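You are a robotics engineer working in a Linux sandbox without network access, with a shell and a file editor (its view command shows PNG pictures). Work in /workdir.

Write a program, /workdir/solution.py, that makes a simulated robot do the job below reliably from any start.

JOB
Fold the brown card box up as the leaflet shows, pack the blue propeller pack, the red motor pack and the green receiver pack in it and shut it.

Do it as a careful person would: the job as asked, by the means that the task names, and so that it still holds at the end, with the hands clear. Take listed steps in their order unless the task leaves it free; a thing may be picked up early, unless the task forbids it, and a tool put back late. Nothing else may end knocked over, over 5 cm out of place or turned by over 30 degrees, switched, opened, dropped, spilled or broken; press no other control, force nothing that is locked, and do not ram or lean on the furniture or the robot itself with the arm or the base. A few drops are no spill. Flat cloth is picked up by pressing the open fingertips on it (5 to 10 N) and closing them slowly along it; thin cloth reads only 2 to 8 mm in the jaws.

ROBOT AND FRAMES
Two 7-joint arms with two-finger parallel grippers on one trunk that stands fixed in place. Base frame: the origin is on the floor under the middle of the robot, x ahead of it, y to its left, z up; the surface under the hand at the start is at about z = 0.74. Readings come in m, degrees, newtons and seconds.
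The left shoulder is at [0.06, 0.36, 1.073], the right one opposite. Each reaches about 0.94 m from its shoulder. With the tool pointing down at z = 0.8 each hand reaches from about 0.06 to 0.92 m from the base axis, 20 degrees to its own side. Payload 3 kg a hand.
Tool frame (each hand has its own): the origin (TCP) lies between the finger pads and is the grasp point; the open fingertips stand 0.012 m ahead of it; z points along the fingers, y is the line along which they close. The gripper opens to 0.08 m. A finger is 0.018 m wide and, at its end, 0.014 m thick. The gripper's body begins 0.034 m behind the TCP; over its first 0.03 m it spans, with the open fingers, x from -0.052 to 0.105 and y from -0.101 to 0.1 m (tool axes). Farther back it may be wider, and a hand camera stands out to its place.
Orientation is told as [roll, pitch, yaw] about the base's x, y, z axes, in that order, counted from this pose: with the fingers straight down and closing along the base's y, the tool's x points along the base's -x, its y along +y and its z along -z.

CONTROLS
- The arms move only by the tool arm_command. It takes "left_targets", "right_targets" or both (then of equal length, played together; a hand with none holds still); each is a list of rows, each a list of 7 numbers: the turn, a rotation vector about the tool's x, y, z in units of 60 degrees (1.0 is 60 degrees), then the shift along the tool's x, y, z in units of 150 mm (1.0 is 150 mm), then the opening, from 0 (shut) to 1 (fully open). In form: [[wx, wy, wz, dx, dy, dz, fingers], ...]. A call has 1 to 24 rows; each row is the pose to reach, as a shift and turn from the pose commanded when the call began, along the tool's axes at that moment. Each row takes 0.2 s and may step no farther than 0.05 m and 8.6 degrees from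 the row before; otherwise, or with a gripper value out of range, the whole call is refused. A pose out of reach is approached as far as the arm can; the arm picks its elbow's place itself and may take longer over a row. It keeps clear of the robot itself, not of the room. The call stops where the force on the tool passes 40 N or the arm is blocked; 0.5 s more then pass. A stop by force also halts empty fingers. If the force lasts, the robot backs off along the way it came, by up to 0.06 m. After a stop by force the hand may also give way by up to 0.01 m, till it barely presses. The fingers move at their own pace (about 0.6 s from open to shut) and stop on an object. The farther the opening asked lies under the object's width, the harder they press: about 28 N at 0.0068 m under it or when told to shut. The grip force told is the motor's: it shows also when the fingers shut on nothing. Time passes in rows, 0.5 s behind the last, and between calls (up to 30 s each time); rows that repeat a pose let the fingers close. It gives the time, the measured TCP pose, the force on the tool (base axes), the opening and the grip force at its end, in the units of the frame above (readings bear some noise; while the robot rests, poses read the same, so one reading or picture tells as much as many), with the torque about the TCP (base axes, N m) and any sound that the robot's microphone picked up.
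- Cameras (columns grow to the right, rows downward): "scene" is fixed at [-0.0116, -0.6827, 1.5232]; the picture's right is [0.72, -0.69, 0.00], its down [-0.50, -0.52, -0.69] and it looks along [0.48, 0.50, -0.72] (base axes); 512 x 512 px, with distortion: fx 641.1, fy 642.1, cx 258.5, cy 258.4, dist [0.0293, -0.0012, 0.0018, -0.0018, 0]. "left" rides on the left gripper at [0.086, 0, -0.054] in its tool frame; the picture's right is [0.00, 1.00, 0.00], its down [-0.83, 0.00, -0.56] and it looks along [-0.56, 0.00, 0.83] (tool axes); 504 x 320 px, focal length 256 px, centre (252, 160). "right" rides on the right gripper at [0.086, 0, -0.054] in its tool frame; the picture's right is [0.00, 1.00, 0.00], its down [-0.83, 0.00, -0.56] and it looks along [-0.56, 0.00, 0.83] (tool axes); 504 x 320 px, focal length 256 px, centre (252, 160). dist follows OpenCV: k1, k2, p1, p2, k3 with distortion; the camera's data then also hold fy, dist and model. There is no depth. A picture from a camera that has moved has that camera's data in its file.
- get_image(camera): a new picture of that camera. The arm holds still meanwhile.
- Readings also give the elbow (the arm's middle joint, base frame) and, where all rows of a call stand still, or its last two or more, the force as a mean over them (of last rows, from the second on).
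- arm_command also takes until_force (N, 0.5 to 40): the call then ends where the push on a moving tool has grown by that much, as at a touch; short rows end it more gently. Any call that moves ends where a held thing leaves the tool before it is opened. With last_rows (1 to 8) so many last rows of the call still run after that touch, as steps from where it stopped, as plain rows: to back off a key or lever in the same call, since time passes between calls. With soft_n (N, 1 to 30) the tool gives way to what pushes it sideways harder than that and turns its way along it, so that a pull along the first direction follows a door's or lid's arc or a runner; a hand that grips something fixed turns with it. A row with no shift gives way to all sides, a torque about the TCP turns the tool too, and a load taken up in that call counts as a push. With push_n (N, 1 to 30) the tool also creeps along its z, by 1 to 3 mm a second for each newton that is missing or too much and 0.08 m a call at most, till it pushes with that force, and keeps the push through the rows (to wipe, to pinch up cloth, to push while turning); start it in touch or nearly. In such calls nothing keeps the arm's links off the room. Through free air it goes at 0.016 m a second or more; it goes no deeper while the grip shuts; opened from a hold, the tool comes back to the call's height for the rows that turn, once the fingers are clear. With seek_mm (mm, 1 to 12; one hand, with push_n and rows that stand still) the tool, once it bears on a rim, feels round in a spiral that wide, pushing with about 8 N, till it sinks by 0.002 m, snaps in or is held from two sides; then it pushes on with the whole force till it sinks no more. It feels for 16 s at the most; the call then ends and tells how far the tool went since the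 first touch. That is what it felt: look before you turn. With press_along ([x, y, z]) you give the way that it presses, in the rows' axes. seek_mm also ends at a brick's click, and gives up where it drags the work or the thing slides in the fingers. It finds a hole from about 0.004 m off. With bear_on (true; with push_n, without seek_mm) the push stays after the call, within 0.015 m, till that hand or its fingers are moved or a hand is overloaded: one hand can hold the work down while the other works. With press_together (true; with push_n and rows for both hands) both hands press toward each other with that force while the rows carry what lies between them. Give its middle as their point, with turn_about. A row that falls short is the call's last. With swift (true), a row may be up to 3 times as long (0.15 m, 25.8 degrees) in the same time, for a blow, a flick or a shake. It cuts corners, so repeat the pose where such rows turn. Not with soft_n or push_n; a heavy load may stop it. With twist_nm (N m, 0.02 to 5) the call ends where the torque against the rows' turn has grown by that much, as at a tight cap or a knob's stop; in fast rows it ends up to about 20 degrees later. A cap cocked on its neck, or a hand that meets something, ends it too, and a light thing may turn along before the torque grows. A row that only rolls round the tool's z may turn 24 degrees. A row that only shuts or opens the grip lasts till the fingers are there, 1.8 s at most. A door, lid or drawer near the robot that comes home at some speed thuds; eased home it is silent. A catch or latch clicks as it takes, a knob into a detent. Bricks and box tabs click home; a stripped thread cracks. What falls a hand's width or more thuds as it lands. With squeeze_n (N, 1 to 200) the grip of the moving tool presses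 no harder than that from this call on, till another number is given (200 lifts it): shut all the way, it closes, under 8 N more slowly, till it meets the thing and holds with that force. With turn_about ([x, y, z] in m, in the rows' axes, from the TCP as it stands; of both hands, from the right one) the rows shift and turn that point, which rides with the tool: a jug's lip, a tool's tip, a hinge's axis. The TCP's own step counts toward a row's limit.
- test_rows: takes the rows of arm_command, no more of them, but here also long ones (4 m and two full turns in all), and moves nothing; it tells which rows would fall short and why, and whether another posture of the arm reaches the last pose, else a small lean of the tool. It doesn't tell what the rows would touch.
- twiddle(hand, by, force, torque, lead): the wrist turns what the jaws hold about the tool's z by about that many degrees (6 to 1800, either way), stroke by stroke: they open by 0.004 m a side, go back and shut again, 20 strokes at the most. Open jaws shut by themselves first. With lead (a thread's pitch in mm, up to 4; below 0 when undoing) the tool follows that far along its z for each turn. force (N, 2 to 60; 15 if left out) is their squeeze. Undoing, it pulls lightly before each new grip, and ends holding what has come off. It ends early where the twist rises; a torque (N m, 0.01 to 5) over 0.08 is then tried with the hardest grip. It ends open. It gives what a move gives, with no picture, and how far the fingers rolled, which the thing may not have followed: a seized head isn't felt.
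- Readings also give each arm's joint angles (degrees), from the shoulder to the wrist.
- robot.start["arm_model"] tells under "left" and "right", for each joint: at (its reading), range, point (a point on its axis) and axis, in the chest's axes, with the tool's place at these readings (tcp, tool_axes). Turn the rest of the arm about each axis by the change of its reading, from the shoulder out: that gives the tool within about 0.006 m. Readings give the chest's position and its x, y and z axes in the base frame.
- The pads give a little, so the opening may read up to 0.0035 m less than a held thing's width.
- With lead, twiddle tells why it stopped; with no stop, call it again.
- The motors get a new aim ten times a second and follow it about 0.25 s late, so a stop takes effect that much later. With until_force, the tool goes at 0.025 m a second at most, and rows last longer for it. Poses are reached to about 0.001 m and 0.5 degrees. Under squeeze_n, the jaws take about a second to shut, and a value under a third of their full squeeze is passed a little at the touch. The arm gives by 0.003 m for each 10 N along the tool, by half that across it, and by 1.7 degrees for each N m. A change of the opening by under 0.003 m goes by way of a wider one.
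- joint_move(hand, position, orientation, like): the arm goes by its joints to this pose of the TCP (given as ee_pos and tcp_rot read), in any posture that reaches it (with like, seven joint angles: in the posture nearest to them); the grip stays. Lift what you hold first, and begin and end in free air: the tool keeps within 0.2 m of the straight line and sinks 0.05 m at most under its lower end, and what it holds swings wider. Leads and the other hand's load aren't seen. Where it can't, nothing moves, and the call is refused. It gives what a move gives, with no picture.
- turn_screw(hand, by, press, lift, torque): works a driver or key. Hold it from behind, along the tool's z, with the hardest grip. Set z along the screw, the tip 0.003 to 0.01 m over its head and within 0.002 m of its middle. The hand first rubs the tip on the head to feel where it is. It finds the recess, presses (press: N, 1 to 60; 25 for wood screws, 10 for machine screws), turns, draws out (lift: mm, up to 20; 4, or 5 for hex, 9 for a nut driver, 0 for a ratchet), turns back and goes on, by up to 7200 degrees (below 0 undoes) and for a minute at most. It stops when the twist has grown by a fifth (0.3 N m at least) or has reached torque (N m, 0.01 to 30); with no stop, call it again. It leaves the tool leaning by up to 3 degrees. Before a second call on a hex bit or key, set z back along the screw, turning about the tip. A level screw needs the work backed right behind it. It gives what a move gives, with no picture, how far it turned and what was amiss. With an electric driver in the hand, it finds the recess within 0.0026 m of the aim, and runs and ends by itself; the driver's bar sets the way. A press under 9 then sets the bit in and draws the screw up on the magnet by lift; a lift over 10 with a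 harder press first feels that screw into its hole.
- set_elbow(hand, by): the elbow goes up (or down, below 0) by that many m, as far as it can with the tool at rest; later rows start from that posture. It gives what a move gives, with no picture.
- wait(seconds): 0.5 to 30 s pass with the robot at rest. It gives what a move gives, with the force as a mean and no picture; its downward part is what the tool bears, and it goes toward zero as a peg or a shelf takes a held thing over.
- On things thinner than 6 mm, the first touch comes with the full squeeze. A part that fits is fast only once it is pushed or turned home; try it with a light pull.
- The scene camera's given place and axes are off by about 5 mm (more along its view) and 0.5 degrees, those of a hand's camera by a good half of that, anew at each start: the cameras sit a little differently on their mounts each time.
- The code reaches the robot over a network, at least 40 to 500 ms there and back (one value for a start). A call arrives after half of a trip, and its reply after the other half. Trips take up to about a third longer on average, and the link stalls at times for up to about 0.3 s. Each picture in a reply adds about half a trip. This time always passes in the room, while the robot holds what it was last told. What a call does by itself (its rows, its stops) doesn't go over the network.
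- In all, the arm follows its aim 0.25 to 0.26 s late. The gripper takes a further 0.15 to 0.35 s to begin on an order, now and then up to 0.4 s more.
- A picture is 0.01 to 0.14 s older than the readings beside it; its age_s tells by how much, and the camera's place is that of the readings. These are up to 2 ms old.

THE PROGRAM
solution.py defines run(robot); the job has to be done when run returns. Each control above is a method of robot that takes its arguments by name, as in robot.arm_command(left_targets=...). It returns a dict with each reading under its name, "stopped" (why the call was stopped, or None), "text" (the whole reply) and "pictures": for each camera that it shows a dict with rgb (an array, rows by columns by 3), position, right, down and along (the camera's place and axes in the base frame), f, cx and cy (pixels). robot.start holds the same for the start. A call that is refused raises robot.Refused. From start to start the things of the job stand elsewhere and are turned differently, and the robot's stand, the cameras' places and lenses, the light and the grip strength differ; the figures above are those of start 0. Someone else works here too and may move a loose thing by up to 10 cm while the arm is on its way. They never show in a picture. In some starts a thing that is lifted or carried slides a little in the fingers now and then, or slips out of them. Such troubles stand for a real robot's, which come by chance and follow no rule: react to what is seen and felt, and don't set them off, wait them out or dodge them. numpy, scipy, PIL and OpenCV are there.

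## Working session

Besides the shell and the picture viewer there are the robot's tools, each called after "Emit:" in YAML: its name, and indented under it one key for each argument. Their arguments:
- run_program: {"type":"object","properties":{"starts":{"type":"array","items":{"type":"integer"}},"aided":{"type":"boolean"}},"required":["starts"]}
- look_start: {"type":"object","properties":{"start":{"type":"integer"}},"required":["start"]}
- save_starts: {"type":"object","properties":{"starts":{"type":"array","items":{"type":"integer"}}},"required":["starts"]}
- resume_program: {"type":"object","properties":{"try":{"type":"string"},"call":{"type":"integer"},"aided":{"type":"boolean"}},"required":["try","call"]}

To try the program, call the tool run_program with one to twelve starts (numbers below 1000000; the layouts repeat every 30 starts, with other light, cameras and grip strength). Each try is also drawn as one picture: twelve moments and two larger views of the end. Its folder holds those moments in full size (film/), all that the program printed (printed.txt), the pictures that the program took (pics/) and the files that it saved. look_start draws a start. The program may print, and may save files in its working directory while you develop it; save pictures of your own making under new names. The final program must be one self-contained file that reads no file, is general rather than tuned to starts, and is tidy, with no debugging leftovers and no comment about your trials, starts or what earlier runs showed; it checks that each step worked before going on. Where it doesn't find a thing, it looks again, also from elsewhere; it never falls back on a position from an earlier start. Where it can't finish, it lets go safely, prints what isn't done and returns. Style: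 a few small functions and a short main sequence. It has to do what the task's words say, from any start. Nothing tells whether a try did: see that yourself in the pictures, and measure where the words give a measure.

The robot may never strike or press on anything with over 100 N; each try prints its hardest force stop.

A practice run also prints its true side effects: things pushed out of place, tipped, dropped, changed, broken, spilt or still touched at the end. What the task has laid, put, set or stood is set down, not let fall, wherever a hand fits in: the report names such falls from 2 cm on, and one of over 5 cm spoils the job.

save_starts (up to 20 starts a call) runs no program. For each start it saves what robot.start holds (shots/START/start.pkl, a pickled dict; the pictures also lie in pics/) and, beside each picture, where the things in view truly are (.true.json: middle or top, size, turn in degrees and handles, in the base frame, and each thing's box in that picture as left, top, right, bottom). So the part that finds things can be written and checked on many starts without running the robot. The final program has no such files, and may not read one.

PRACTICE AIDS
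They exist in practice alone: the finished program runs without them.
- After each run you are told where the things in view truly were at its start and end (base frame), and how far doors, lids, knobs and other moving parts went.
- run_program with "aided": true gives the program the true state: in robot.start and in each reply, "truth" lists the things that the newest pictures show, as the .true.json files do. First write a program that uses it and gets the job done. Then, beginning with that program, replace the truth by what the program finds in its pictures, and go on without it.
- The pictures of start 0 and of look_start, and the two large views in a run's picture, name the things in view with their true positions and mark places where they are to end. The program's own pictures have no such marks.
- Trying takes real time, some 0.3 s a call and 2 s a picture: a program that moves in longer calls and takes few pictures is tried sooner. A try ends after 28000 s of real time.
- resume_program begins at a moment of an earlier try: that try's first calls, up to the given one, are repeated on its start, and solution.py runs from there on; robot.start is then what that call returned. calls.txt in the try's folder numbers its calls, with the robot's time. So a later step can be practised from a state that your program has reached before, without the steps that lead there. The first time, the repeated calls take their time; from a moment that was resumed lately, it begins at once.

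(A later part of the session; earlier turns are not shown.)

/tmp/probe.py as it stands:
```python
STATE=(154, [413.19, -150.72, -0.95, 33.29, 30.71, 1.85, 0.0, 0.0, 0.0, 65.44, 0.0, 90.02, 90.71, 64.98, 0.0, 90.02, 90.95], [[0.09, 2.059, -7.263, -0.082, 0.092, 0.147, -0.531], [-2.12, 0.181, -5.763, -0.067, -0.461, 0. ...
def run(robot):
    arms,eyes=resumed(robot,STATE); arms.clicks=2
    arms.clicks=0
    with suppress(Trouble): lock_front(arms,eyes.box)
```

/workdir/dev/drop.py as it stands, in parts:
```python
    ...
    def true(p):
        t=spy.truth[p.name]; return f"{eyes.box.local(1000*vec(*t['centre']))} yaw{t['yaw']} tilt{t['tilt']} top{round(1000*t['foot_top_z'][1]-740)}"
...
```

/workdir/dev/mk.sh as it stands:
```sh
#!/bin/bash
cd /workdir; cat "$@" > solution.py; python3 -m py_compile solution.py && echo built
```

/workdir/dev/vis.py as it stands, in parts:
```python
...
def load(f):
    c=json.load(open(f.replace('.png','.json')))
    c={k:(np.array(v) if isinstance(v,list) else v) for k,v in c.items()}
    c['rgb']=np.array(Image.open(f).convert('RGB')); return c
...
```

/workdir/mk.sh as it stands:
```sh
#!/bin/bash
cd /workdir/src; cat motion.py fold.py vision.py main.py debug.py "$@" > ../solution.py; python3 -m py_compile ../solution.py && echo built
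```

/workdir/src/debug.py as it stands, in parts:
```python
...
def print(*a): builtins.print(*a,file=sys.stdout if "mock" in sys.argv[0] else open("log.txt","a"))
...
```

```bash
cd /workdir; cat src/vision.py; for s in 313 314 315; do echo == $s; cat runs/143_start$s/printed.txt; ls runs/143_start$s; ls runs/143_start$s/pics | grep png | tail -22 | tr '\n' ' '; done
```

```text
# ---------------------------------------------------------------- the box's shape

Panel = namedtuple("Panel", "parent pivot axis corners")


def mirrored(*half):
    return [*half, *[(-x, y) for x, y in half[::-1]]]


def cut_out():
    """The blank's panels as they lie flat, each with the crease that joins it to its parent."""
    def along(parent, y, *half):
        return Panel(parent, vec(0, y, CARD / 2), vec(np.sign(y), 0, 0), vec(*mirrored(*half)))

    lid, flap, top = -WALL_Y - WALL, -WALL_Y - WALL - LID, WALL_Y + WALL
    panels = {"base": along(None, 0, (SIDE_X, -WALL_Y), (SIDE_X, WALL_Y)),
              "front wall": along("base", WALL_Y, (72, WALL_Y), (72, top)),
              "wall top": along("front wall", top, (69, top), (69, INNER_Y)),
              "inner wall": along("wall top", INNER_Y, (69, INNER_Y), (66, 193.6), (56, 193.6), (56, 196.6), (23, 196.6), (23, 193.6)),
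              "back wall": along("base", -WALL_Y, (SIDE_X, -WALL_Y), (SIDE_X, lid)),
              "lid": along("back wall", lid, (68.4, lid), (68.4, flap)),
              "flap": along("lid", flap, (62.8, flap), (51, flap - FLAP))}
    wing = vec((WING_X, -144.5), (75, -147), (85, -153), (97, -168), (110.2, -191), (110.2, -277.8), (WING_X, -295))
    ear = vec((74.2, EAR_Y), (74.2, 142.5), (111, 142.5), (121, 122.5), (121, EAR_Y))
    wall = vec((SIDE_X, -84), (SIDE_X, 84), (SIDE_X + WALL, 84), (SIDE_X + WALL, -84))
    for side, name in SIDES:
        panels[f"{name} side"] = Panel("base", vec(side * SIDE_X, 0, CARD / 2), vec(0, -side, 0), wall * (side, 1))
        panels[f"{name} wing"] = Panel("lid", vec(side * WING_X, 0, CARD / 2), vec(0, -side, 0), wing * (side, 1))
        for end, part in ENDS:
            panels[f"{name} {part} ear"] = Panel(f"{name} side", vec(0, end * EAR_Y, CARD / 2), vec(end, 0, 0), ear * (side, end))
    return panels


PANELS = cut_out()
FOLDS = list(PANELS)[1:]


def placed(shape):
    """Each panel's axes and origin in the base frame, for a shape told as x, y, yaw and the angles of the folds."""
    places = {"base": (turn("z", shape[2]), vec(*shape[:2], TABLE))}
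    bends = Rotation.from_rotvec([np.radians(angle) * PANELS[name].axis for name, angle in zip(FOLDS, shape[3:])]).as_matrix()
    for name, bend in zip(FOLDS, bends):
        (axes, origin), pivot = places[PANELS[name].parent], PANELS[name].pivot
        places[name] = axes @ bend, origin + axes @ (pivot - bend @ pivot)
    return [np.array(part) for part in zip(*places.values())]


def rims():
    """Points along the panels' edges, each with its panel's number, its edge's way and the way out of the panel."""
    found = []
    for number, panel in enumerate(PANELS.values()):
        wound = np.sign(cv2.contourArea(np.float32(panel.corners), True))
        for start, end in zip(panel.corners, np.roll(panel.corners, -1, axis=0)):
            count, way = int(np.linalg.norm(end - start) / 5), (end - start) / np.linalg.norm(end - start)
            found += [(number, (*start + (end - start) * (k + 0.5) / count, CARD / 2), (*way, 0), (wound * way[1], -wound * way[0], 0))
                      for k in range(count if count > 1 else 0)]
    return [np.array(part) for part in zip(*found)]


def carried(places, panels, points):
    """Where points of the flat blank are once their panels are so placed."""
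    return np.einsum("nij,nj->ni", places[0][panels], points) + places[1][panels]


RIM_PANEL, RIM_POINT, RIM_WAY, RIM_OUT = rims()
FACES = [(number, np.c_[panel.corners, np.full(len(panel.corners), z)]) for number, panel in enumerate(PANELS.values()) for z in (0, CARD)]
CORNER, CORNER_PANEL = np.vstack([face for _, face in FACES]), np.concatenate([[number] * len(face) for number, face in FACES])
FACE_ENDS = np.cumsum([len(face) for _, face in FACES])[:-1]


# ---------------------------------------------------------------- seeing

Pack = namedtuple("Pack", "name size channel purity berths")
PACKS = (Pack("blue propeller pack", (84, 34, 18), 2, 0.27, ((0, -38),)),
         Pack("red motor pack", (44, 40, 20), 0, 0.5, ((33, 26), (33, -28))),
         Pack("green receiver pack", (58, 34, 17), 1, 0.2, ((-27, 26), (27, 26), (-27, -30), (27, -30))))
MID_REACH = 450, -120
CREEPING = "far side", "near side", "back wall", "flap"
FINGER_ROWS, FLAT, MOUNT_SPREAD = 215, np.zeros(len(FOLDS)), vec(3, 3, 6, 0.3, 0.3, 0.3, 0.4)


def over_table(tan, brightness, brown, glare):
    """How much redder each pixel is than the table at the same brightness, and how much redder card is; in `glare` only card may look brown."""
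    def fit(offset, span):
        table = np.full(120, palest + offset)
        for _ in range(6):
            above = smooth - table[at]
            card = above > span / 2
            span = np.clip((above @ card + 0.06) / (card.sum() + 1) - above @ ~card / ((~card).sum() + 1), 0.035, 0.08)
            table += gaussian_filter1d(np.bincount(at, above - span * card, 120), 1.5) / counts
        return np.abs(above - span * card).mean() - offset / 200, tan - table[levels], span

    levels = np.int32(20 * brightness)
    smooth, at = cv2.blur(tan, (5, 5))[brown][::7], levels[brown][::7]
    counts = gaussian_filter1d(np.bincount(at, minlength=120) + 1.0, 1.5)
    palest = min(np.percentile(smooth, 6), np.percentile(smooth, 85) - 0.075 * glare)
    return min(fit(0.01, 0.06), fit(-0.01, 0.045), key=lambda result: result[0])[1:]


class View:
    """A hand camera's picture.  Card is told from the table by its redder tan; `card` is 1 on it and 0 off it."""

    def __init__(self, camera, picture, error):
        self.camera, self.rgb, self.focal = camera, np.asarray(picture["rgb"]), picture["f"]
        self.centre = vec(picture["cx"], picture["cy"]) - 0.5
        self.told = 1000 * vec(*picture["position"]), vec(picture["right"], picture["down"], picture["along"]).T
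        self.mount(error)
        red, green, blue = np.log(cv2.GaussianBlur(np.float32(self.rgb) + 2, (0, 0), 0.8)).transpose(2, 0, 1)
        warmth, tan = green - blue, red - 1.3 * green + 0.3 * blue
        warmth -= np.percentile(warmth, 70)
        warm, clipped = np.abs(warmth) < 0.1, self.rgb[..., 0] >= 250
        brown = warm & ~clipped & (np.abs(tan - np.median(tan[warm])) < 0.12)
        tan, span = over_table(tan, green, cv2.erode(np.uint8(brown), np.ones((9, 9))) > 0, clipped[warm].mean() > 0.2)
        self.warm = np.clip(0.5 + (warmth + 0.14) / 0.12, 0, 1)
        self.card = np.clip(tan / span, 0, 1) * self.warm
        hidden = (np.abs(tan) > 0.22) | (self.warm < 0.5) & (np.arange(len(tan)) > FINGER_ROWS)[:, None]
        self.seen = 1 - cv2.dilate(cv2.medianBlur(np.float32(hidden), 3), np.ones((5, 5)))
        self.votes = ((self.card - 0.5) * self.seen)[::2, ::2].copy()

    def mount(self, error):
        """Corrects the camera's place by a shift and a turn in its own axes."""
        place, axes = self.told
        self.place, self.axes = place + axes @ error[:3], axes @ Rotation.from_rotvec(np.radians(error[3:6])).as_matrix()

    def pixels(self, points):
        local = (points - self.place) @ self.axes
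        return self.centre + self.focal * local[..., :2] / np.maximum(local[..., 2:], 20)

    def on_plane(self, pixels, height):
        rays = np.c_[(pixels - self.centre) / self.focal, np.ones(len(pixels))] @ self.axes.T
        return (self.place + rays * (TABLE + height - self.place[2]) / rays[:, 2:])[:, :2]

    def silhouette(self, places, scale=1):
        mask = np.zeros(self.card[::scale, ::scale].shape, np.uint8)
        for corners in np.split(np.int32(16 / scale * self.pixels(carried(places, CORNER_PANEL, CORNER)) + 0.5), FACE_ENDS):
            cv2.fillPoly(mask, [corners], 1, shift=4)
        return mask


def sample(picture, pixels):
    return cv2.remap(np.float32(picture), np.float32(pixels), None, cv2.INTER_LINEAR)


def agreement(views, shape):
    """How much more card than other things the shape covers in the pictures."""
    places = placed(shape)
    return sum(view.votes[view.silhouette(places, 2) > 0].sum() for view in views)


def edges(view, shape, reach):
    """Pairs the points on the shape's silhouette with the card's edge in the picture; also tells how many there were to pair."""
    places = placed(shape)
    eye = np.einsum("nji,nj->ni", places[0][RIM_PANEL], view.place - carried(places, RIM_PANEL, RIM_POINT))
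    points = RIM_POINT - np.outer(np.sign((eye * RIM_OUT).sum(axis=1) * eye[:, 2]), (0, 0, CARD / 2))
    at, ahead = (view.pixels(carried(places, RIM_PANEL, points + shift)) for shift in (0, RIM_WAY))
    way = (ahead - at) / np.maximum(np.linalg.norm(ahead - at, axis=1, keepdims=True), 1e-6)
    across, steps = way[:, ::-1] * (1, -1), np.arange(-reach - 3, reach + 3.1, 0.5)
    mask = sample(view.silhouette(places), at[:, None] + across[:, None] * vec(-5, -2.2, 2.2, 5)[:, None]) > 0.5
    flip = mask[:, :2].all(axis=1) * 1.0 * ~mask[:, 2:].any(axis=1) - mask[:, 2:].all(axis=1) * 1.0 * ~mask[:, :2].any(axis=1)
    out = across * flip[:, None]
    line = at[:, None] + out[:, None] * steps[:, None]
    profile = gaussian_filter1d(np.mean([sample(view.card, line + k * way[:, None]) for k in (-1.5, 0, 1.5)], axis=0), 1.5, axis=1)
    fall = profile[:, :-10] - profile[:, 10:]
    best, rows = fall[:, 1:-1].argmax(axis=1) + 1, np.arange(len(at))
    weights = np.maximum(fall - 0.6 * fall[rows, best, None], 0) * (np.abs(np.arange(fall.shape[1]) - best[:, None]) < 6) + 1e-9
    found = at + out * (weights @ steps[5:-5] / weights.sum(axis=1))[:, None]
    visible = (flip != 0) & (sample(view.seen, line[:, 4:-4]).min(axis=1) > 0.9)
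    kept = visible & (fall[rows, best] > 0.33)
    return RIM_PANEL[kept], points[kept], found[kept], out[kept], visible.sum()


def refine(views, shape, mounts, fold_spread, mount_spread=0 * MOUNT_SPREAD):
    """Fits the shape, and the cameras' mounts if they have any spread, to the card's edges.

    Returns both, and the part of the silhouette that lies on an edge.
    """
    scale = np.r_[20, 20, 10, fold_spread, np.tile(mount_spread, len(HANDS))]
    start, free = np.r_[shape, mounts.ravel()], np.flatnonzero(scale)

    def unpack(change):
        values = start.copy()
        values[free] += change * scale[free]
        for view in views:
            view.mount(values[len(shape):].reshape(mounts.shape)[HANDS.index(view.camera)])
        return values[:len(shape)], values[len(shape):].reshape(mounts.shape)

    def misses(change):
        shape, mounts = unpack(change)
        places = placed(shape)
        return np.concatenate([((view.pixels(carried(places, panels, points)) - found) * out).sum(axis=1) + mounts[HANDS.index(view.camera), 6]
                               for view, (panels, points, found, out, _) in zip(views, pairs)])

    change = np.zeros(len(free))
    for reach, slack in ((8, 3), (4, 1.5), (3, 0.8), (2, 0.6)):
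        pairs = [edges(view, unpack(change)[0], reach) for view in views]
        for _ in range(2):
            miss = misses(change)
            slopes = np.stack([(misses(change + 0.01 * unit) - miss) / 0.01 for unit in np.eye(len(free))], axis=1)
            weighted = slopes.T / (1 + (miss / slack) ** 2) / 2
            change -= np.linalg.solve(weighted @ slopes + np.eye(len(free)), weighted @ miss + change)
    return *unpack(change), np.sum(np.abs(misses(change)) < 1.5) / max(40, sum(pair[-1] for pair in pairs))


def climb(score, start, steps, halvings):
    """Changes one value at a time by ever smaller steps as long as the score grows."""
    best, top = start, score(start)
    for part in 0.5 ** np.arange(halvings):
        moved = True
        while moved:
            moved = False
            for index, sign in product(np.flatnonzero(steps), (1, -1)):
                trial = best + sign * part * steps * (np.arange(len(best)) == index)
                if (value := score(trial)) > top:
                    best, top, moved = trial, value, True
    return best


def find_shape(views, guesses, loose):
    """The shape near one of the guesses that covers the card best, with a liking for the first; only `loose` folds may change."""
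    def score(guess, shape):
        return agreement(views, shape) - 0.4 * np.abs(shape - guess)[3:].sum() - 1e6 * (shape[3:].min() < -6)

    found = []
    for guess in guesses:
        moved = climb(partial(score, guess), guess, np.r_[24, 24, 6, FLAT], 3)
        found.append(climb(partial(score, guess), moved, np.r_[4, 4, 1, 16 * loose], 4))
    return max(found, key=partial(score, guesses[0]))


def search(views, shape, reach):
    """The likeliest few places of the box round about the given one."""
    shifts = np.arange(-reach, reach + 1, 45)
    places = [shape + np.r_[x, y, yaw, 0 * shape[3:]] for x, y, yaw in product(shifts, shifts, (-30, -15, 0, 15, 30))]
    return sorted(places, key=partial(agreement, views))[-3:]


def find_leaflet(views):
    """The middle of the leaflet's foot, where the table meets white paper along a straight line."""
    grid = np.dstack(np.broadcast_arrays(*np.meshgrid(np.arange(440, 800, 1.5), np.arange(-600, 300, 3)), TABLE + CARD))
    edge = 0
    for view in views:
        grey = sample(1 - view.warm, view.pixels(grid))
        warm = sample(view.warm, view.pixels(grid))
        edge = np.maximum(edge, np.roll(warm, 2, axis=1) * np.roll(grey, -2, axis=1))
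    length = cv2.GaussianBlur(cv2.blur(edge, (1, int(LEAFLET / 3)), borderType=cv2.BORDER_CONSTANT), (0, 0), 1.5)
    return Frame(*grid[np.unravel_index(length.argmax(), length.shape)][:2], 0) if length.max() > 0.3 else None


def patches(view, pack):
    """The outlines of the patches of the pack's colour that lie wholly in the picture."""
    rgb = cv2.GaussianBlur(np.float32(view.rgb), (0, 0), 0.6) + 4
    own, others = rgb[..., pack.channel], np.delete(rgb, pack.channel, axis=2).max(axis=2)
    mask = cv2.morphologyEx(np.uint8(1 - others / own > pack.purity), cv2.MORPH_CLOSE, np.ones((5, 5)))
    hulls = [cv2.convexHull(blob)[:, 0] for blob in cv2.findContours(mask, cv2.RETR_EXTERNAL, cv2.CHAIN_APPROX_SIMPLE)[0]]
    return [np.float32(hull) for hull in hulls if cv2.contourArea(hull) >= 120 and hull.min() > 0 and (hull + 1 < mask.shape[::-1]).all()]


def pack_spots(view, pack):
    """The places where a patch of the pack's colour stands on a footprint of its size, each with its misfit."""
    length, width, height = pack.size
    for hull, (size, doubt) in product(patches(view, pack), ((pack.size, 0), ((length, height, width), 2))):
        area, foot = cv2.intersectConvexConvex(*[np.float32(view.on_plane(hull, z)) for z in (1, size[2] + 1)])
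        if area > 100:
            (x, y), sides, yaw = cv2.minAreaRect(foot)
            spot = Frame(x, y, yaw + 90 * (sides[1] > sides[0]), size=size)
            yield np.abs(np.sort(sides)[::-1] + 2 - size[:2]).max() + doubt + 20 * max(0, 0.85 - area / np.prod(sides)), spot


def block(pack, pose):
    """The pack's corners, for a pose told as its middle and three angles."""
    return pose[:3] + vec(*product((-0.5, 0.5), repeat=3)) * pack.size @ turn("xyz", pose[3:]).T


def walls_between(box, *points):
    """The corners of those of the tray's walls that have one of the two points on either side."""
    corners = vec((-SIDE_X, -EAR_Y), (-SIDE_X, EAR_Y), (SIDE_X, EAR_Y), (SIDE_X, -EAR_Y))
    return [vec(box.point(*start), box.point(*end), box.point(*end, WALL), box.point(*start, WALL))
            for start, end in zip(corners, corners[1:]) if np.prod((box.local(points)[:, :2] - start) @ (start + end)) < 0]


def fit_block(views, pack, box):
    """The pose in which the pack best covers the patches of its colour in several views, if it does cover them."""
    def overlaps(pose):
        for view, hulls in shown:
            own = cv2.convexHull(np.float32(view.pixels(block(pack, pose))))
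            hidden = sum(cv2.intersectConvexConvex(own, np.float32(view.pixels(wall)))[0] for wall in walls_between(box, view.place, pose[:3]))
            common, area = max((cv2.intersectConvexConvex(own, hull)[0], cv2.contourArea(hull)) for hull in hulls)
            yield 2 * common / (max(common, cv2.contourArea(own) - hidden) + area)

    def score(pose):
        return sum(overlaps(pose)) - 0.03 * max(0, TABLE - block(pack, pose)[:, 2].min())

    shown = [(view, hulls) for view in views if (hulls := patches(view, pack))]
    if len(shown) < 2:
        return None
    start = max((vec(*view.on_plane(hull, 30).mean(axis=0), TABLE + 30, 0, 0, 0) for view, hulls in shown for hull in hulls), key=score)
    pose = max((climb(score, start + (0, 0, 0, roll, 40, yaw), vec(8, 8, 8, 16, 16, 16), 5) for roll in (0, 90) for yaw in range(0, 360, 45)), key=score)
    return pose if sorted(overlaps(pose))[-2] > 0.8 else None


def leaning_spot(pack, pose):
    """The spot of a pack in any pose, with its x running uphill; of a nearly square pack the steeper edge counts as the length."""
    axes, corners = [axis * np.copysign(1, axis[2]) for axis in turn("xyz", pose[3:]).T], block(pack, pose)
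    long = int(pack.size[0] < 1.2 * pack.size[1] and axes[1][2] > axes[0][2])
    spot = Frame(*pose[:2], np.degrees(np.arctan2(*(4 * axes[long] - axes[long][2] * axes[2])[1::-1])))
    size = np.ptp(spot.local(corners)[:, 0]), pack.size[1 - long], corners[:, 2].max() - TABLE
    return Frame(*pose[:2], spot.yaw, size, np.degrees(np.arcsin(axes[long][2].clip(0, 1))))


class Eyes:
    """Keeps track of the box, its folds, the packs and the leaflet with the two hand cameras."""

    def __init__(self, arms):
        self.arms, self.mounts = arms, np.zeros((len(HANDS), len(MOUNT_SPREAD)))
        self.packs, self.hindered, self.recent, self.leaflet = {}, Counter(), [], None
        self.believe(np.r_[MID_REACH, 0, FLAT])

    def believe(self, shape):
        self.shape, self.box = shape, Frame(*shape[:3])
        self.box.fold = dict(zip(FOLDS, shape[3:]))

    def folded(self, angles):
        return np.r_[self.shape[:3], list({**self.box.fold, **angles}.values())]

    def views(self, cameras=HANDS):
        return [View(camera, self.arms.look(camera), self.mounts[HANDS.index(camera)]) for camera in cameras]

    def find_things(self, views):
        """Finds the flat blank, the leaflet and the packs, sets the cameras' mounts right, and tells whether all views agree."""
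        rough = find_shape(views, search(views, self.shape, 180), FLAT)
        shape, mounts, fit = refine(views, rough, np.zeros_like(self.mounts), FLAT, MOUNT_SPREAD)
        self.leaflet = find_leaflet(views)
        if fit < 0.85 or not self.leaflet:
            return False
        self.mounts = mounts
        self.believe(shape)
        self.see_packs(views)
        return True

    def see_box(self, expect, cameras=HANDS):
        """Looks at the box after a step that was to bring the folds in `expect` to those angles, and tells whether it was found."""
        views = self.views(cameras)
        worked = np.array([name in expect for name in FOLDS])
        spread = 3 * (worked | np.isin(FOLDS, CREEPING) & (self.shape[3:] > 25))
        guesses = [self.folded(expect), self.shape]
        shape, _, fit = refine(views, find_shape(views, guesses, worked), self.mounts, spread)
        if fit < 0.7:
            guesses = [shape, *search(views, guesses[0], 135), *search(views, guesses[1], 135)]
            anew, _, better = refine(views, find_shape(views, guesses, FLAT + 1), self.mounts, FLAT + 3)
            shape, fit = (anew, better) if better > 0.72 else (shape, fit)
        if fit > 0.6:
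            self.believe(np.r_[shape[:3], np.maximum(shape[3:], 0)])
            self.see_packs(views)
        return fit > 0.6

    def see_packs(self, views):
        """Notes where the packs are that these views show whole, and returns those packs."""
        seen = {}
        for pack in PACKS:
            misfit, spot = min((found for view in views for found in pack_spots(view, pack)), key=lambda found: found[0], default=(99, None))
            if misfit < 5.5:
                seen[pack] = spot
        self.packs.update(seen)
        return seen

    def see_pack(self, pack):
        self.recent = [*self.recent[-3:], *self.views(["left"])]
        return pack in self.see_packs(self.recent[-1:])

    def see_leaning(self, pack):
        """Makes out, from the last four looks for it, a pack that does not lie flat."""
        if (pose := fit_block(self.recent, pack, self.box)) is not None:
            self.packs[pack] = leaning_spot(pack, pose)
        return pose is not None
== 313
Stopped: the box was not found. Not done: crease the lid, pack the packs, shut the box.
calls.txt
film
film.png
pics
printed.txt
solution.py
307_left.png 308_right.png 336_left.png 337_right.png 363_left.png 364_right.png 382_left.png 383_right.png 401_left.png 402_right.png 418_left.png 419_right.png 435_left.png 436_right.png 445_left.png 446_right.png 448_left.png 449_right.png 451_left.png 452_right.png 454_left.png 455_right.png == 314
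Stopped: could not draw the tray along. Not done: crease the lid, pack the packs, shut the box.
calls.txt
film
film.png
pics
printed.txt
solution.py
232_left.png 233_right.png 235_left.png 246_left.png 248_left.png 249_right.png 251_left.png 262_left.png 264_left.png 265_right.png 267_left.png 278_left.png 280_left.png 281_right.png 283_left.png 294_left.png 296_left.png 297_right.png 299_left.png 309_left.png 311_left.png 312_right.png == 315
While trying to turn up the flap's edge: a move was stopped: stopped in row 3 (left hand): the arm was blocked (hand on something outside); the commanded pose is now the measured one
While trying to shut the lid: the box was not seen with its lid ajar
While trying to shut the lid: the box was not seen with its lid ajar
While trying to shut the lid: the box was not seen with its lid ajar
While trying to shut the lid: the box was not seen with its lid ajar
While standing back: a move was stopped: out of reach
Stopped: could not shut the lid. Not done: shut the box.
calls.txt
film
film.png
pics
printed.txt
solution.py
465_right.png 468_left.png 478_left.png 480_left.png 483_left.png 484_right.png 494_left.png 499_left.png 500_right.png 502_left.png 503_right.png 505_left.png 506_right.png 519_left.png 524_left.png 525_right.png 537_left.png 543_left.png 544_right.png 556_left.png 563_left.png 564_right.png 
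```

```bash
cd /workdir; cat > /tmp/m.py <<'E'
import sys,cv2,numpy as np
fs=sys.argv[2:]; n=int(sys.argv[1])
ims=[cv2.imread(f) for f in fs]
for im,f in zip(ims,fs): cv2.putText(im,f.split('/')[-1],(5,15),0,0.5,(0,0,255),1)
while len(ims)%n: ims.append(0*ims[0])
cv2.imwrite('/tmp/m.png',np.vstack([np.hstack(ims[i:i+n]) for i in range(0,len(ims),n)]))
E
cd runs/143_start313/pics; python3 /tmp/m.py 3 382_right.png 402_right.png 419_right.png 436_right.png 446_right.png 455_right.png 418_left.png 435_left.png 445_left.png; sed -n '395,447p' ../calls.txt | cut -c1-200
```

```text
395 987.3 s get_image
396 987.8 s get_image
397 992.7 s arm_command
398 993.0 s get_image
399 993.5 s get_image
400 996.8 s arm_command
401 998.0 s arm_command
402 999.0 s arm_command[ WARN:0@0.009] global loadsave.cpp:275 findDecoder imread_('382_right.png'): can't open/read file: check file path/integrity
Traceback (most recent call last):
  File "/tmp/m.py", line 6, in <module>
    cv2.imwrite('/tmp/m.png',np.vstack([np.hstack(ims[i:i+n]) for i in range(0,len(ims),n)]))
                                        ~~~~~~~~~^^^^^^^^^^^^
ValueError: all the input arrays must have same number of dimensions, but the array at index 0 has 1 dimension(s) and the array at index 1 has 3 dimension(s)
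```

View /tmp/m.png

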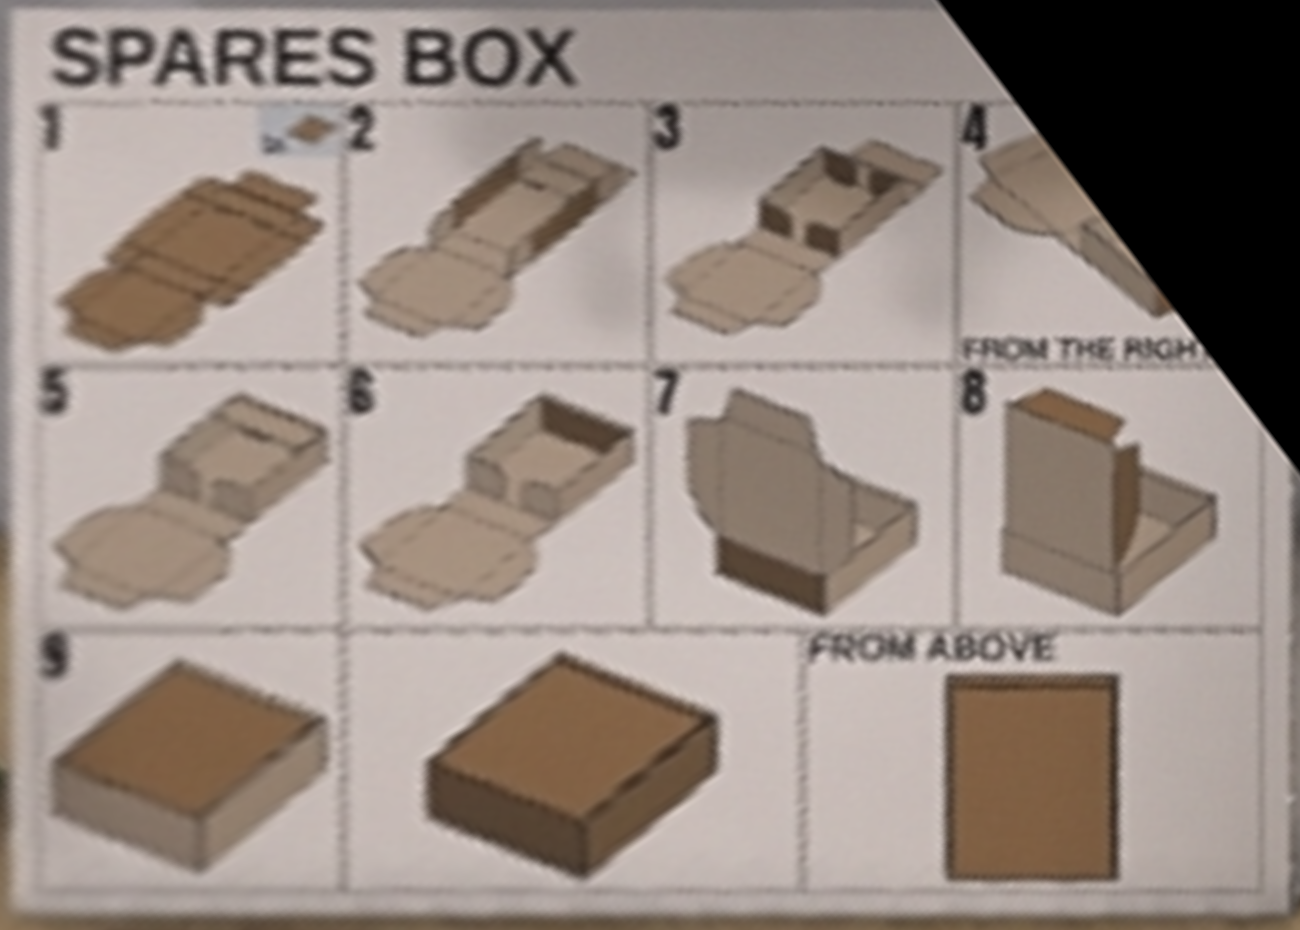

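```bash
cd /workdir/runs/143_start313/pics; python3 /tmp/m.py 3 383_right.png 402_right.png 419_right.png 436_right.png 446_right.png 455_right.png 418_left.png 435_left.png 445_left.png; ls | grep png | tr '\n' ' '
```

```text
000_left.png 000_right.png 000_scene.png 002_left.png 003_right.png 006_left.png 007_right.png 010_left.png 011_right.png 013_left.png 027_left.png 030_left.png 031_right.png 033_left.png 047_left.png 050_left.png 051_right.png 058_left.png 059_right.png 071_left.png 072_right.png 078_left.png 079_right.png 103_left.png 104_right.png 127_left.png 128_right.png 139_left.png 140_right.png 152_left.png 153_right.png 164_left.png 165_right.png 174_left.png 175_right.png 183_left.png 184_right.png 194_left.png 195_right.png 215_left.png 216_right.png 233_left.png 234_right.png 241_left.png 242_right.png 263_left.png 264_right.png 274_left.png 275_right.png 291_left.png 292_right.png 307_left.png 308_right.png 336_left.png 337_right.png 363_left.png 364_right.png 382_left.png 383_right.png 401_left.png 402_right.png 418_left.png 419_right.png 435_left.png 436_right.png 445_left.png 446_right.png 448_left.png 449_right.png 451_left.png 452_right.png 454_left.png 455_right.png 
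```

View /tmp/m.png

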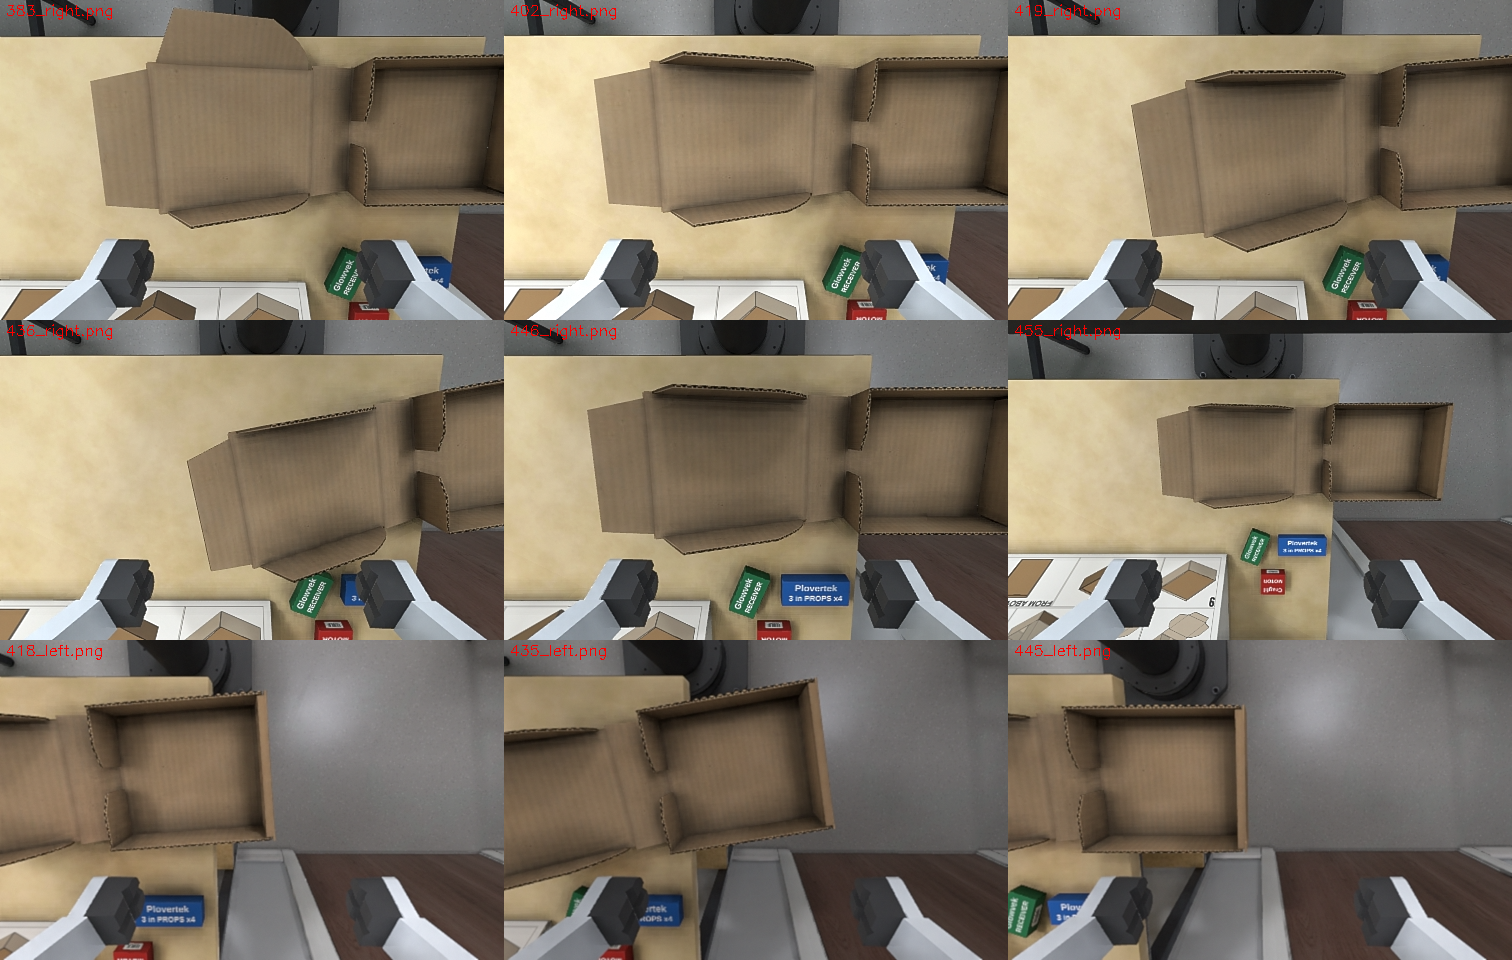

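```bash
cd /workdir/runs/143_start313/pics; python3 /tmp/m.py 3 215_left.png 233_left.png 241_left.png 263_left.png 274_left.png 291_left.png 307_left.png 336_left.png 363_left.png; python3 - <<'E'
import json,glob
for f in sorted(glob.glob('*_left.json')):
    j=json.load(open(f)); print(f[:3],[round(1000*v) for v in j['position']],end='; ')
E
cd /workdir; python3 - <<'E'
import json,glob
for s in range(30):
    fs=glob.glob(f'shots/{s}/pics/*scene*.true.json')+glob.glob(f'shots/{s}/*scene*.true.json')
    if not fs: print(s,'none'); continue
    j=json.load(open(fs[0]))
    if s==0: print(str(j)[:700])
E
```

```text
000 [462, 146, 1074]; 002 [331, 54, 1123]; 006 [390, 28, 947]; 010 [336, -58, 1006]; 013 [357, 40, 882]; 027 [605, 160, 882]; 030 [336, -58, 1006]; 033 [248, 92, 882]; 047 [535, 210, 883]; 050 [337, -58, 1005]; 058 [337, -59, 1006]; 071 [337, -62, 1006]; 078 [335, 9, 1005]; 103 [337, 8, 1006]; 127 [336, 7, 1005]; 139 [337, 8, 1005]; 152 [337, 8, 1005]; 164 [336, 8, 1006]; 174 [337, 7, 1005]; 183 [337, 7, 1005]; 194 [337, 7, 1005]; 215 [337, 7, 1005]; 233 [336, 8, 1007]; 241 [336, 6, 1008]; 263 [337, 117, 1006]; 274 [337, 116, 1050]; 291 [336, 114, 1050]; 307 [336, 207, 1051]; 336 [337, 213, 1051]; 363 [336, 214, 1050]; 382 [336, 213, 1051]; 401 [337, 218, 1052]; 418 [337, 226, 1051]; 435 [337, 260, 1050]; 445 [338, 341, 1051]; 448 [336, 342, 1061]; 451 [335, 341, 1120]; 454 [336, 341, 1180]; {'time_s': 0.0, 'things': [{'name': 'brown card box', 'centre': [0.48, -0.162, 0.741], 'size': [0.143, 0.173, 0.003], 'yaw': -178.0, 'tilt': 0, 'foot_top_z': [0.74, 0.743], 'box': [187, 219, 323, 320]}, {'name': 'blue propeller pack', 'centre': [0.34, 0.184, 0.749], 'size': [0.084, 0.034, 0.018], 'yaw': -122.0, 'tilt': 0, 'foot_top_z': [0.74, 0.758], 'box': [55, 180, 77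, 219]}, {'name': 'brown card box inside', 'top': [0.48, -0.164, 0.743], 'size': [0.116, 0.136], 'yaw': -178.0}, {'name': 'red motor pack', 'centre': [0.422, 0.145, 0.75], 'size': [0.044, 0.04, 0.02], 'yaw': 77.0, 'tilt': 0, 'foot_top_z': [0.74, 0.76], 'box': [101, 175, 132, 203]}, {'name': 'green receiver pack', 'centre': [0.
```

View /tmp/m.png

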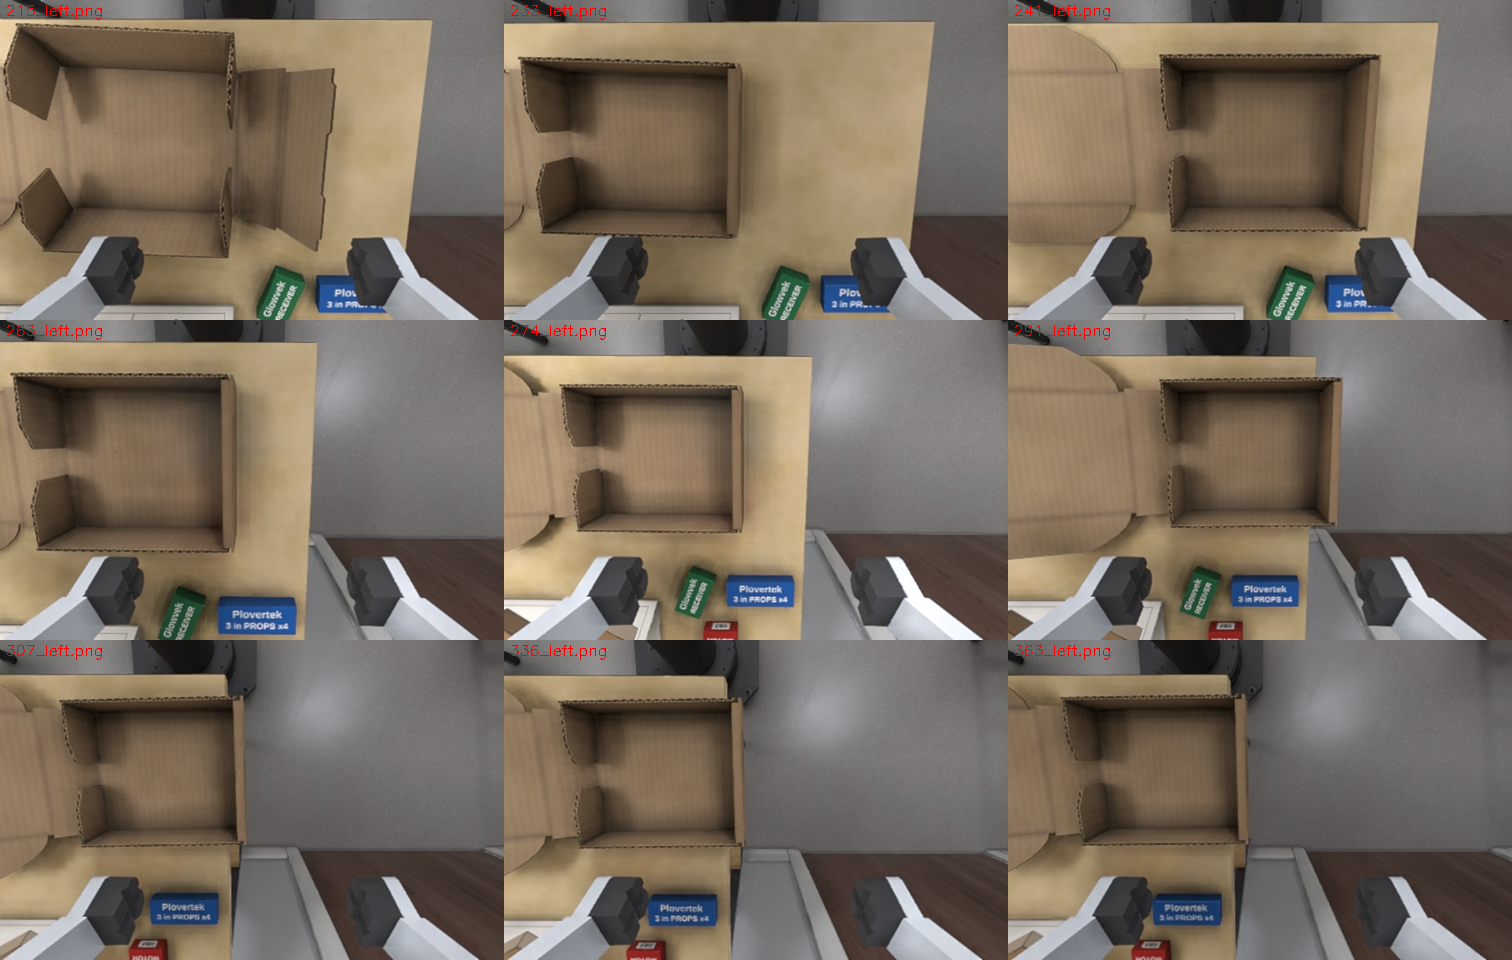

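```bash
cd /workdir/runs/; python3 /tmp/m.py 3 143_start314/pics/{216,232,264,311}_left.png 143_start315/pics/{483_left,484_right,494_left,499_left,500_right}.png 2>&1 | tail -1; ls 143_start314/pics | grep left.png | tr '\n' ' '
```

```text
000_left.png 002_left.png 006_left.png 009_left.png 017_left.png 027_left.png 054_left.png 083_left.png 097_left.png 109_left.png 121_left.png 133_left.png 144_left.png 156_left.png 179_left.png 199_left.png 202_left.png 213_left.png 216_left.png 219_left.png 230_left.png 232_left.png 235_left.png 246_left.png 248_left.png 251_left.png 262_left.png 264_left.png 267_left.png 278_left.png 280_left.png 283_left.png 294_left.png 296_left.png 299_left.png 309_left.png 311_left.png 
```

View /tmp/m.png

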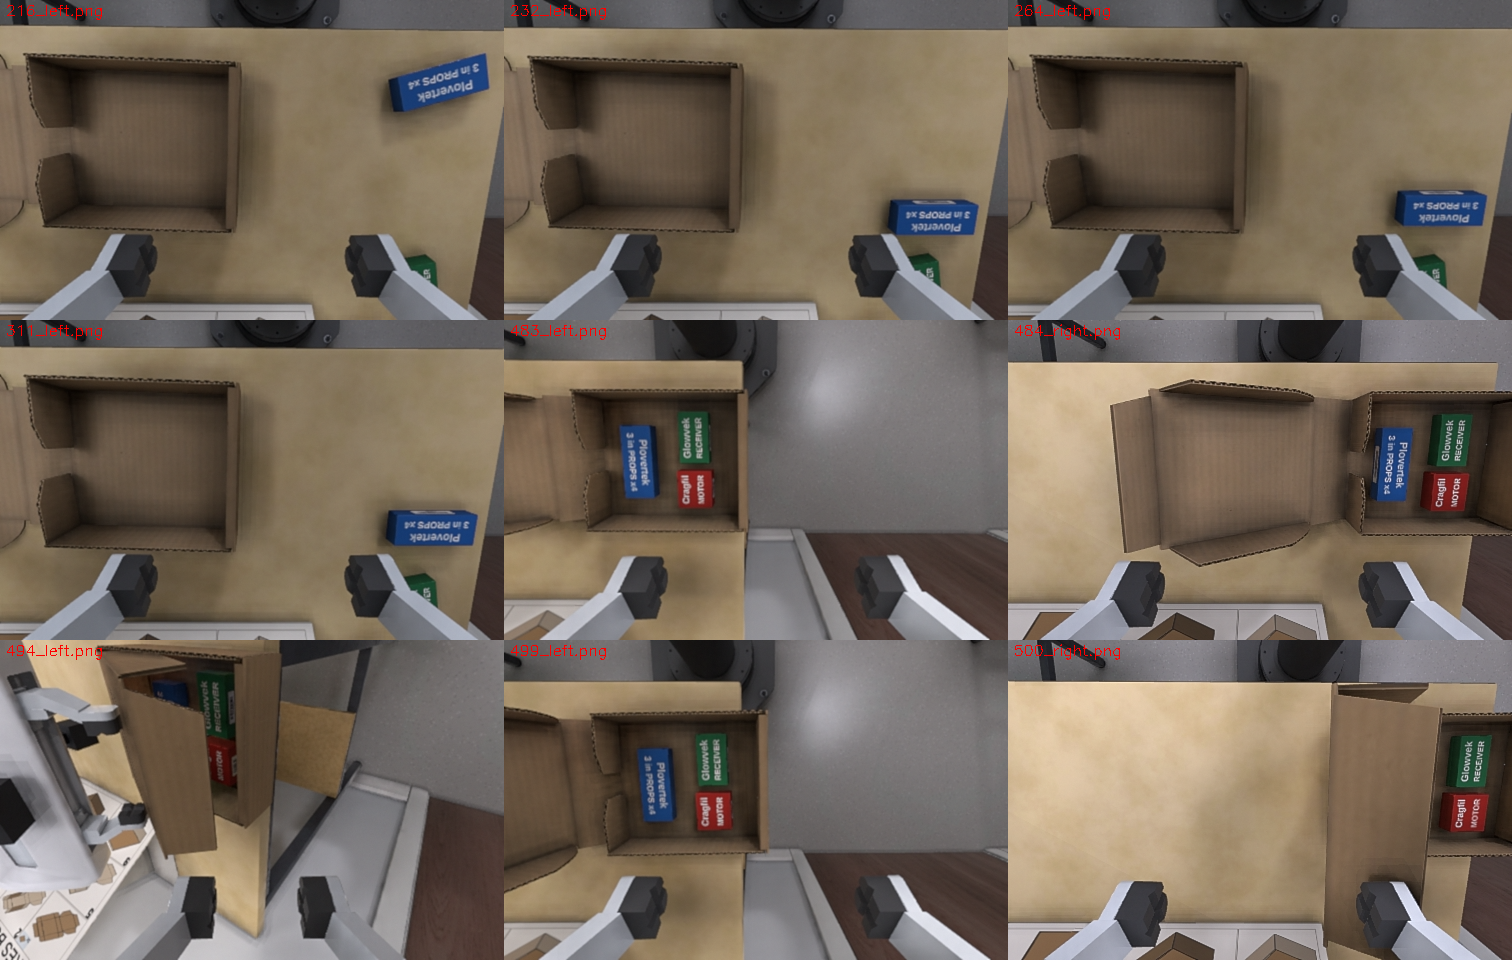

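```bash
cd /workdir; python3 - <<'E'
import json,glob
for s in range(30):
    out={}
    for f in glob.glob(f'shots/{s}/pics/*.true.json')+glob.glob(f'shots/{s}/*.true.json'):
        for t in json.load(open(f))['things']:
            if 'centre' in t: out[t['name']]=[round(1000*v) for v in t['centre'][:2]]
    l=[v for k,v in out.items() if 'leaf' in k]
    print(s,out.get('brown card box'),l, 'line',l[0][0]-188 if l else None,'edge',l[0][1]+402 if l else None)
for f in sorted(glob.glob('runs/143_start315/pics/*_left.json'))[14:]:
    j=json.load(open(f)); print(f[-13:-10],[round(1000*v) for v in j['position']],end='; ')
E
```

```text
0 [480, -162] [[699, -170]] line 511 edge 232
1 [411, -218] [[699, -220]] line 511 edge 182
2 [430, 3] [[699, -70]] line 511 edge 332
3 [489, -171] [[749, -163]] line 561 edge 239
4 [468, -169] [[749, -220]] line 561 edge 182
5 [473, -140] [[699, -170]] line 511 edge 232
6 [482, -15] [[749, -120]] line 561 edge 282
7 [358, -147] [[642, -232]] line 454 edge 170
8 [467, -104] [[699, -120]] line 511 edge 282
9 [502, -188] [[749, -270]] line 561 edge 132
10 [391, -208] [[635, -201]] line 447 edge 201
11 [471, -12] [[749, -70]] line 561 edge 332
12 [364, -151] [[649, -220]] line 461 edge 182
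13 [396, -158] [[649, -220]] line 461 edge 182
14 [474, -212] [[749, -220]] line 561 edge 182
15 [385, -247] [[649, -270]] line 461 edge 132
16 [412, -127] [[650, -98]] line 462 edge 304
17 [516, -153] [[749, -170]] line 561 edge 232
18 [354, -115] [[649, -170]] line 461 edge 232
19 [511, -103] [[799, -120]] line 611 edge 282
20 [521, -66] [[749, -120]] line 561 edge 282
21 [545, -87] [[799, -170]] line 611 edge 232
22 [466, -149] [[750, -248]] line 562 edge 154
23 [401, -66] [[649, -120]] line 461 edge 282
24 [500, -171] [[749, -220]] line 561 edge 182
25 [498, -179] [[749, -220]] line 561 edge 182
26 [440, -206] [[699, -220]] line 511 edge 182
27 [471, -251] [[699, -270]] line 511 edge 132
28 [460, -112] [[751, -156]] line 563 edge 246
29 [458, -207] [[701, -237]] line 513 edge 165
090 [336, -145, 1005]; 113 [336, 9, 1006]; 138 [336, 9, 1005]; 149 [336, 9, 1005]; 159 [336, 8, 1006]; 170 [336, 8, 1005]; 181 [336, 8, 1006]; 191 [336, 8, 1006]; 202 [336, 7, 1005]; 227 [336, 8, 1007]; 243 [336, 8, 1006]; 251 [336, 8, 1004]; 272 [336, 114, 1006]; 297 [337, 116, 1005]; 308 [338, 117, 1050]; 321 [336, 118, 1052]; 349 [337, 116, 1052]; 377 [337, 120, 1051]; 394 [335, 119, 1051]; 414 [336, 124, 1050]; 430 [337, 129, 1050]; 434 [535, 95, 882]; 445 [281, 10, 882]; 447 [336, 149, 1051]; 451 [603, 154, 883]; 461 [312, 76, 882]; 464 [338, 150, 1051]; 468 [604, 94, 882]; 478 [239, 76, 883]; 480 [312, 110, 1060]; 483 [336, 148, 1050]; 494 [280, 256, 946]; 499 [336, 148, 1050]; 502 [336, 149, 1060]; 505 [336, 147, 1121]; 519 [277, 275, 946]; 524 [336, 170, 1051]; 537 [261, 264, 945]; 543 [336, 170, 1050]; 556 [244, 259, 945]; 563 [337, 172, 1061]; 
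```

```bash
cd /workdir; cat /tmp/s.py; python3 /tmp/s.py runs/143_start315/pics/{494,519}_left.png; cat dev/mkres.sh; ls dev
```

```text
import sys,json,cv2,numpy as np
src=''.join(open(f'/workdir/src/{n}.py').read() for n in('motion','fold','vision','main')); exec(src)
def pic(f):
    j=json.load(open(f.replace('.png','.json'))); j['rgb']=cv2.imread(f)[...,::-1].copy(); return j
if __name__=='__main__':
    rows=[]
    for f in sys.argv[1:]:
        p=pic(f); v=View('left',p,np.zeros(7)); g=lambda a:cv2.cvtColor(np.uint8(255*a),cv2.COLOR_GRAY2BGR)
        rows.append(np.hstack([p['rgb'][...,::-1],g(v.card),g(v.seen)]))
    cv2.imwrite('/tmp/a.png',np.vstack(rows))
mkres(){ # run_start call body
 ( echo "STATE=$(grep "^($2," runs/$1/state.txt | tail -1)"; echo "def run(robot):"; echo "    arms,eyes=resumed(robot,STATE); arms.clicks=2"; echo "$3" | sed 's/^/    /' ) > /tmp/probe.py; ./mk.sh /tmp/probe.py; }
c.sh
clr.py
d.sh
data.py
drift.py
drop.py
e1.py
e10.py
e11.py
e12.py
e13.py
e14.py
e15.py
e16.py
e17.py
e18.py
e19.py
e2.py
e20.py
e21.py
e22.py
e23.py
e24.py
e3.py
e4.py
e5.py
e6.py
e7.py
e8.py
e9.py
ed.py
edge.py
g.sh
kin.py
l.sh
lay.py
lean.py
lean2.py
lib.py
lib2.py
lib3.py
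locks.py
mk.sh
mkdrop.sh
mkres.sh
mock.py
mont.py
nw.py
o.sh
out.sh
pins.py
post.py
q.sh
res.py
s1.py
s2.py
s3.py
scanshow.py
short.py
tr.sh
v1.py
v10.py
v11.py
v2.py
v3.py
v4.py
v5.py
v6.py
v7.py
v8.py
v9.py
vis.py
wall.py
wander.py
wings.py
```

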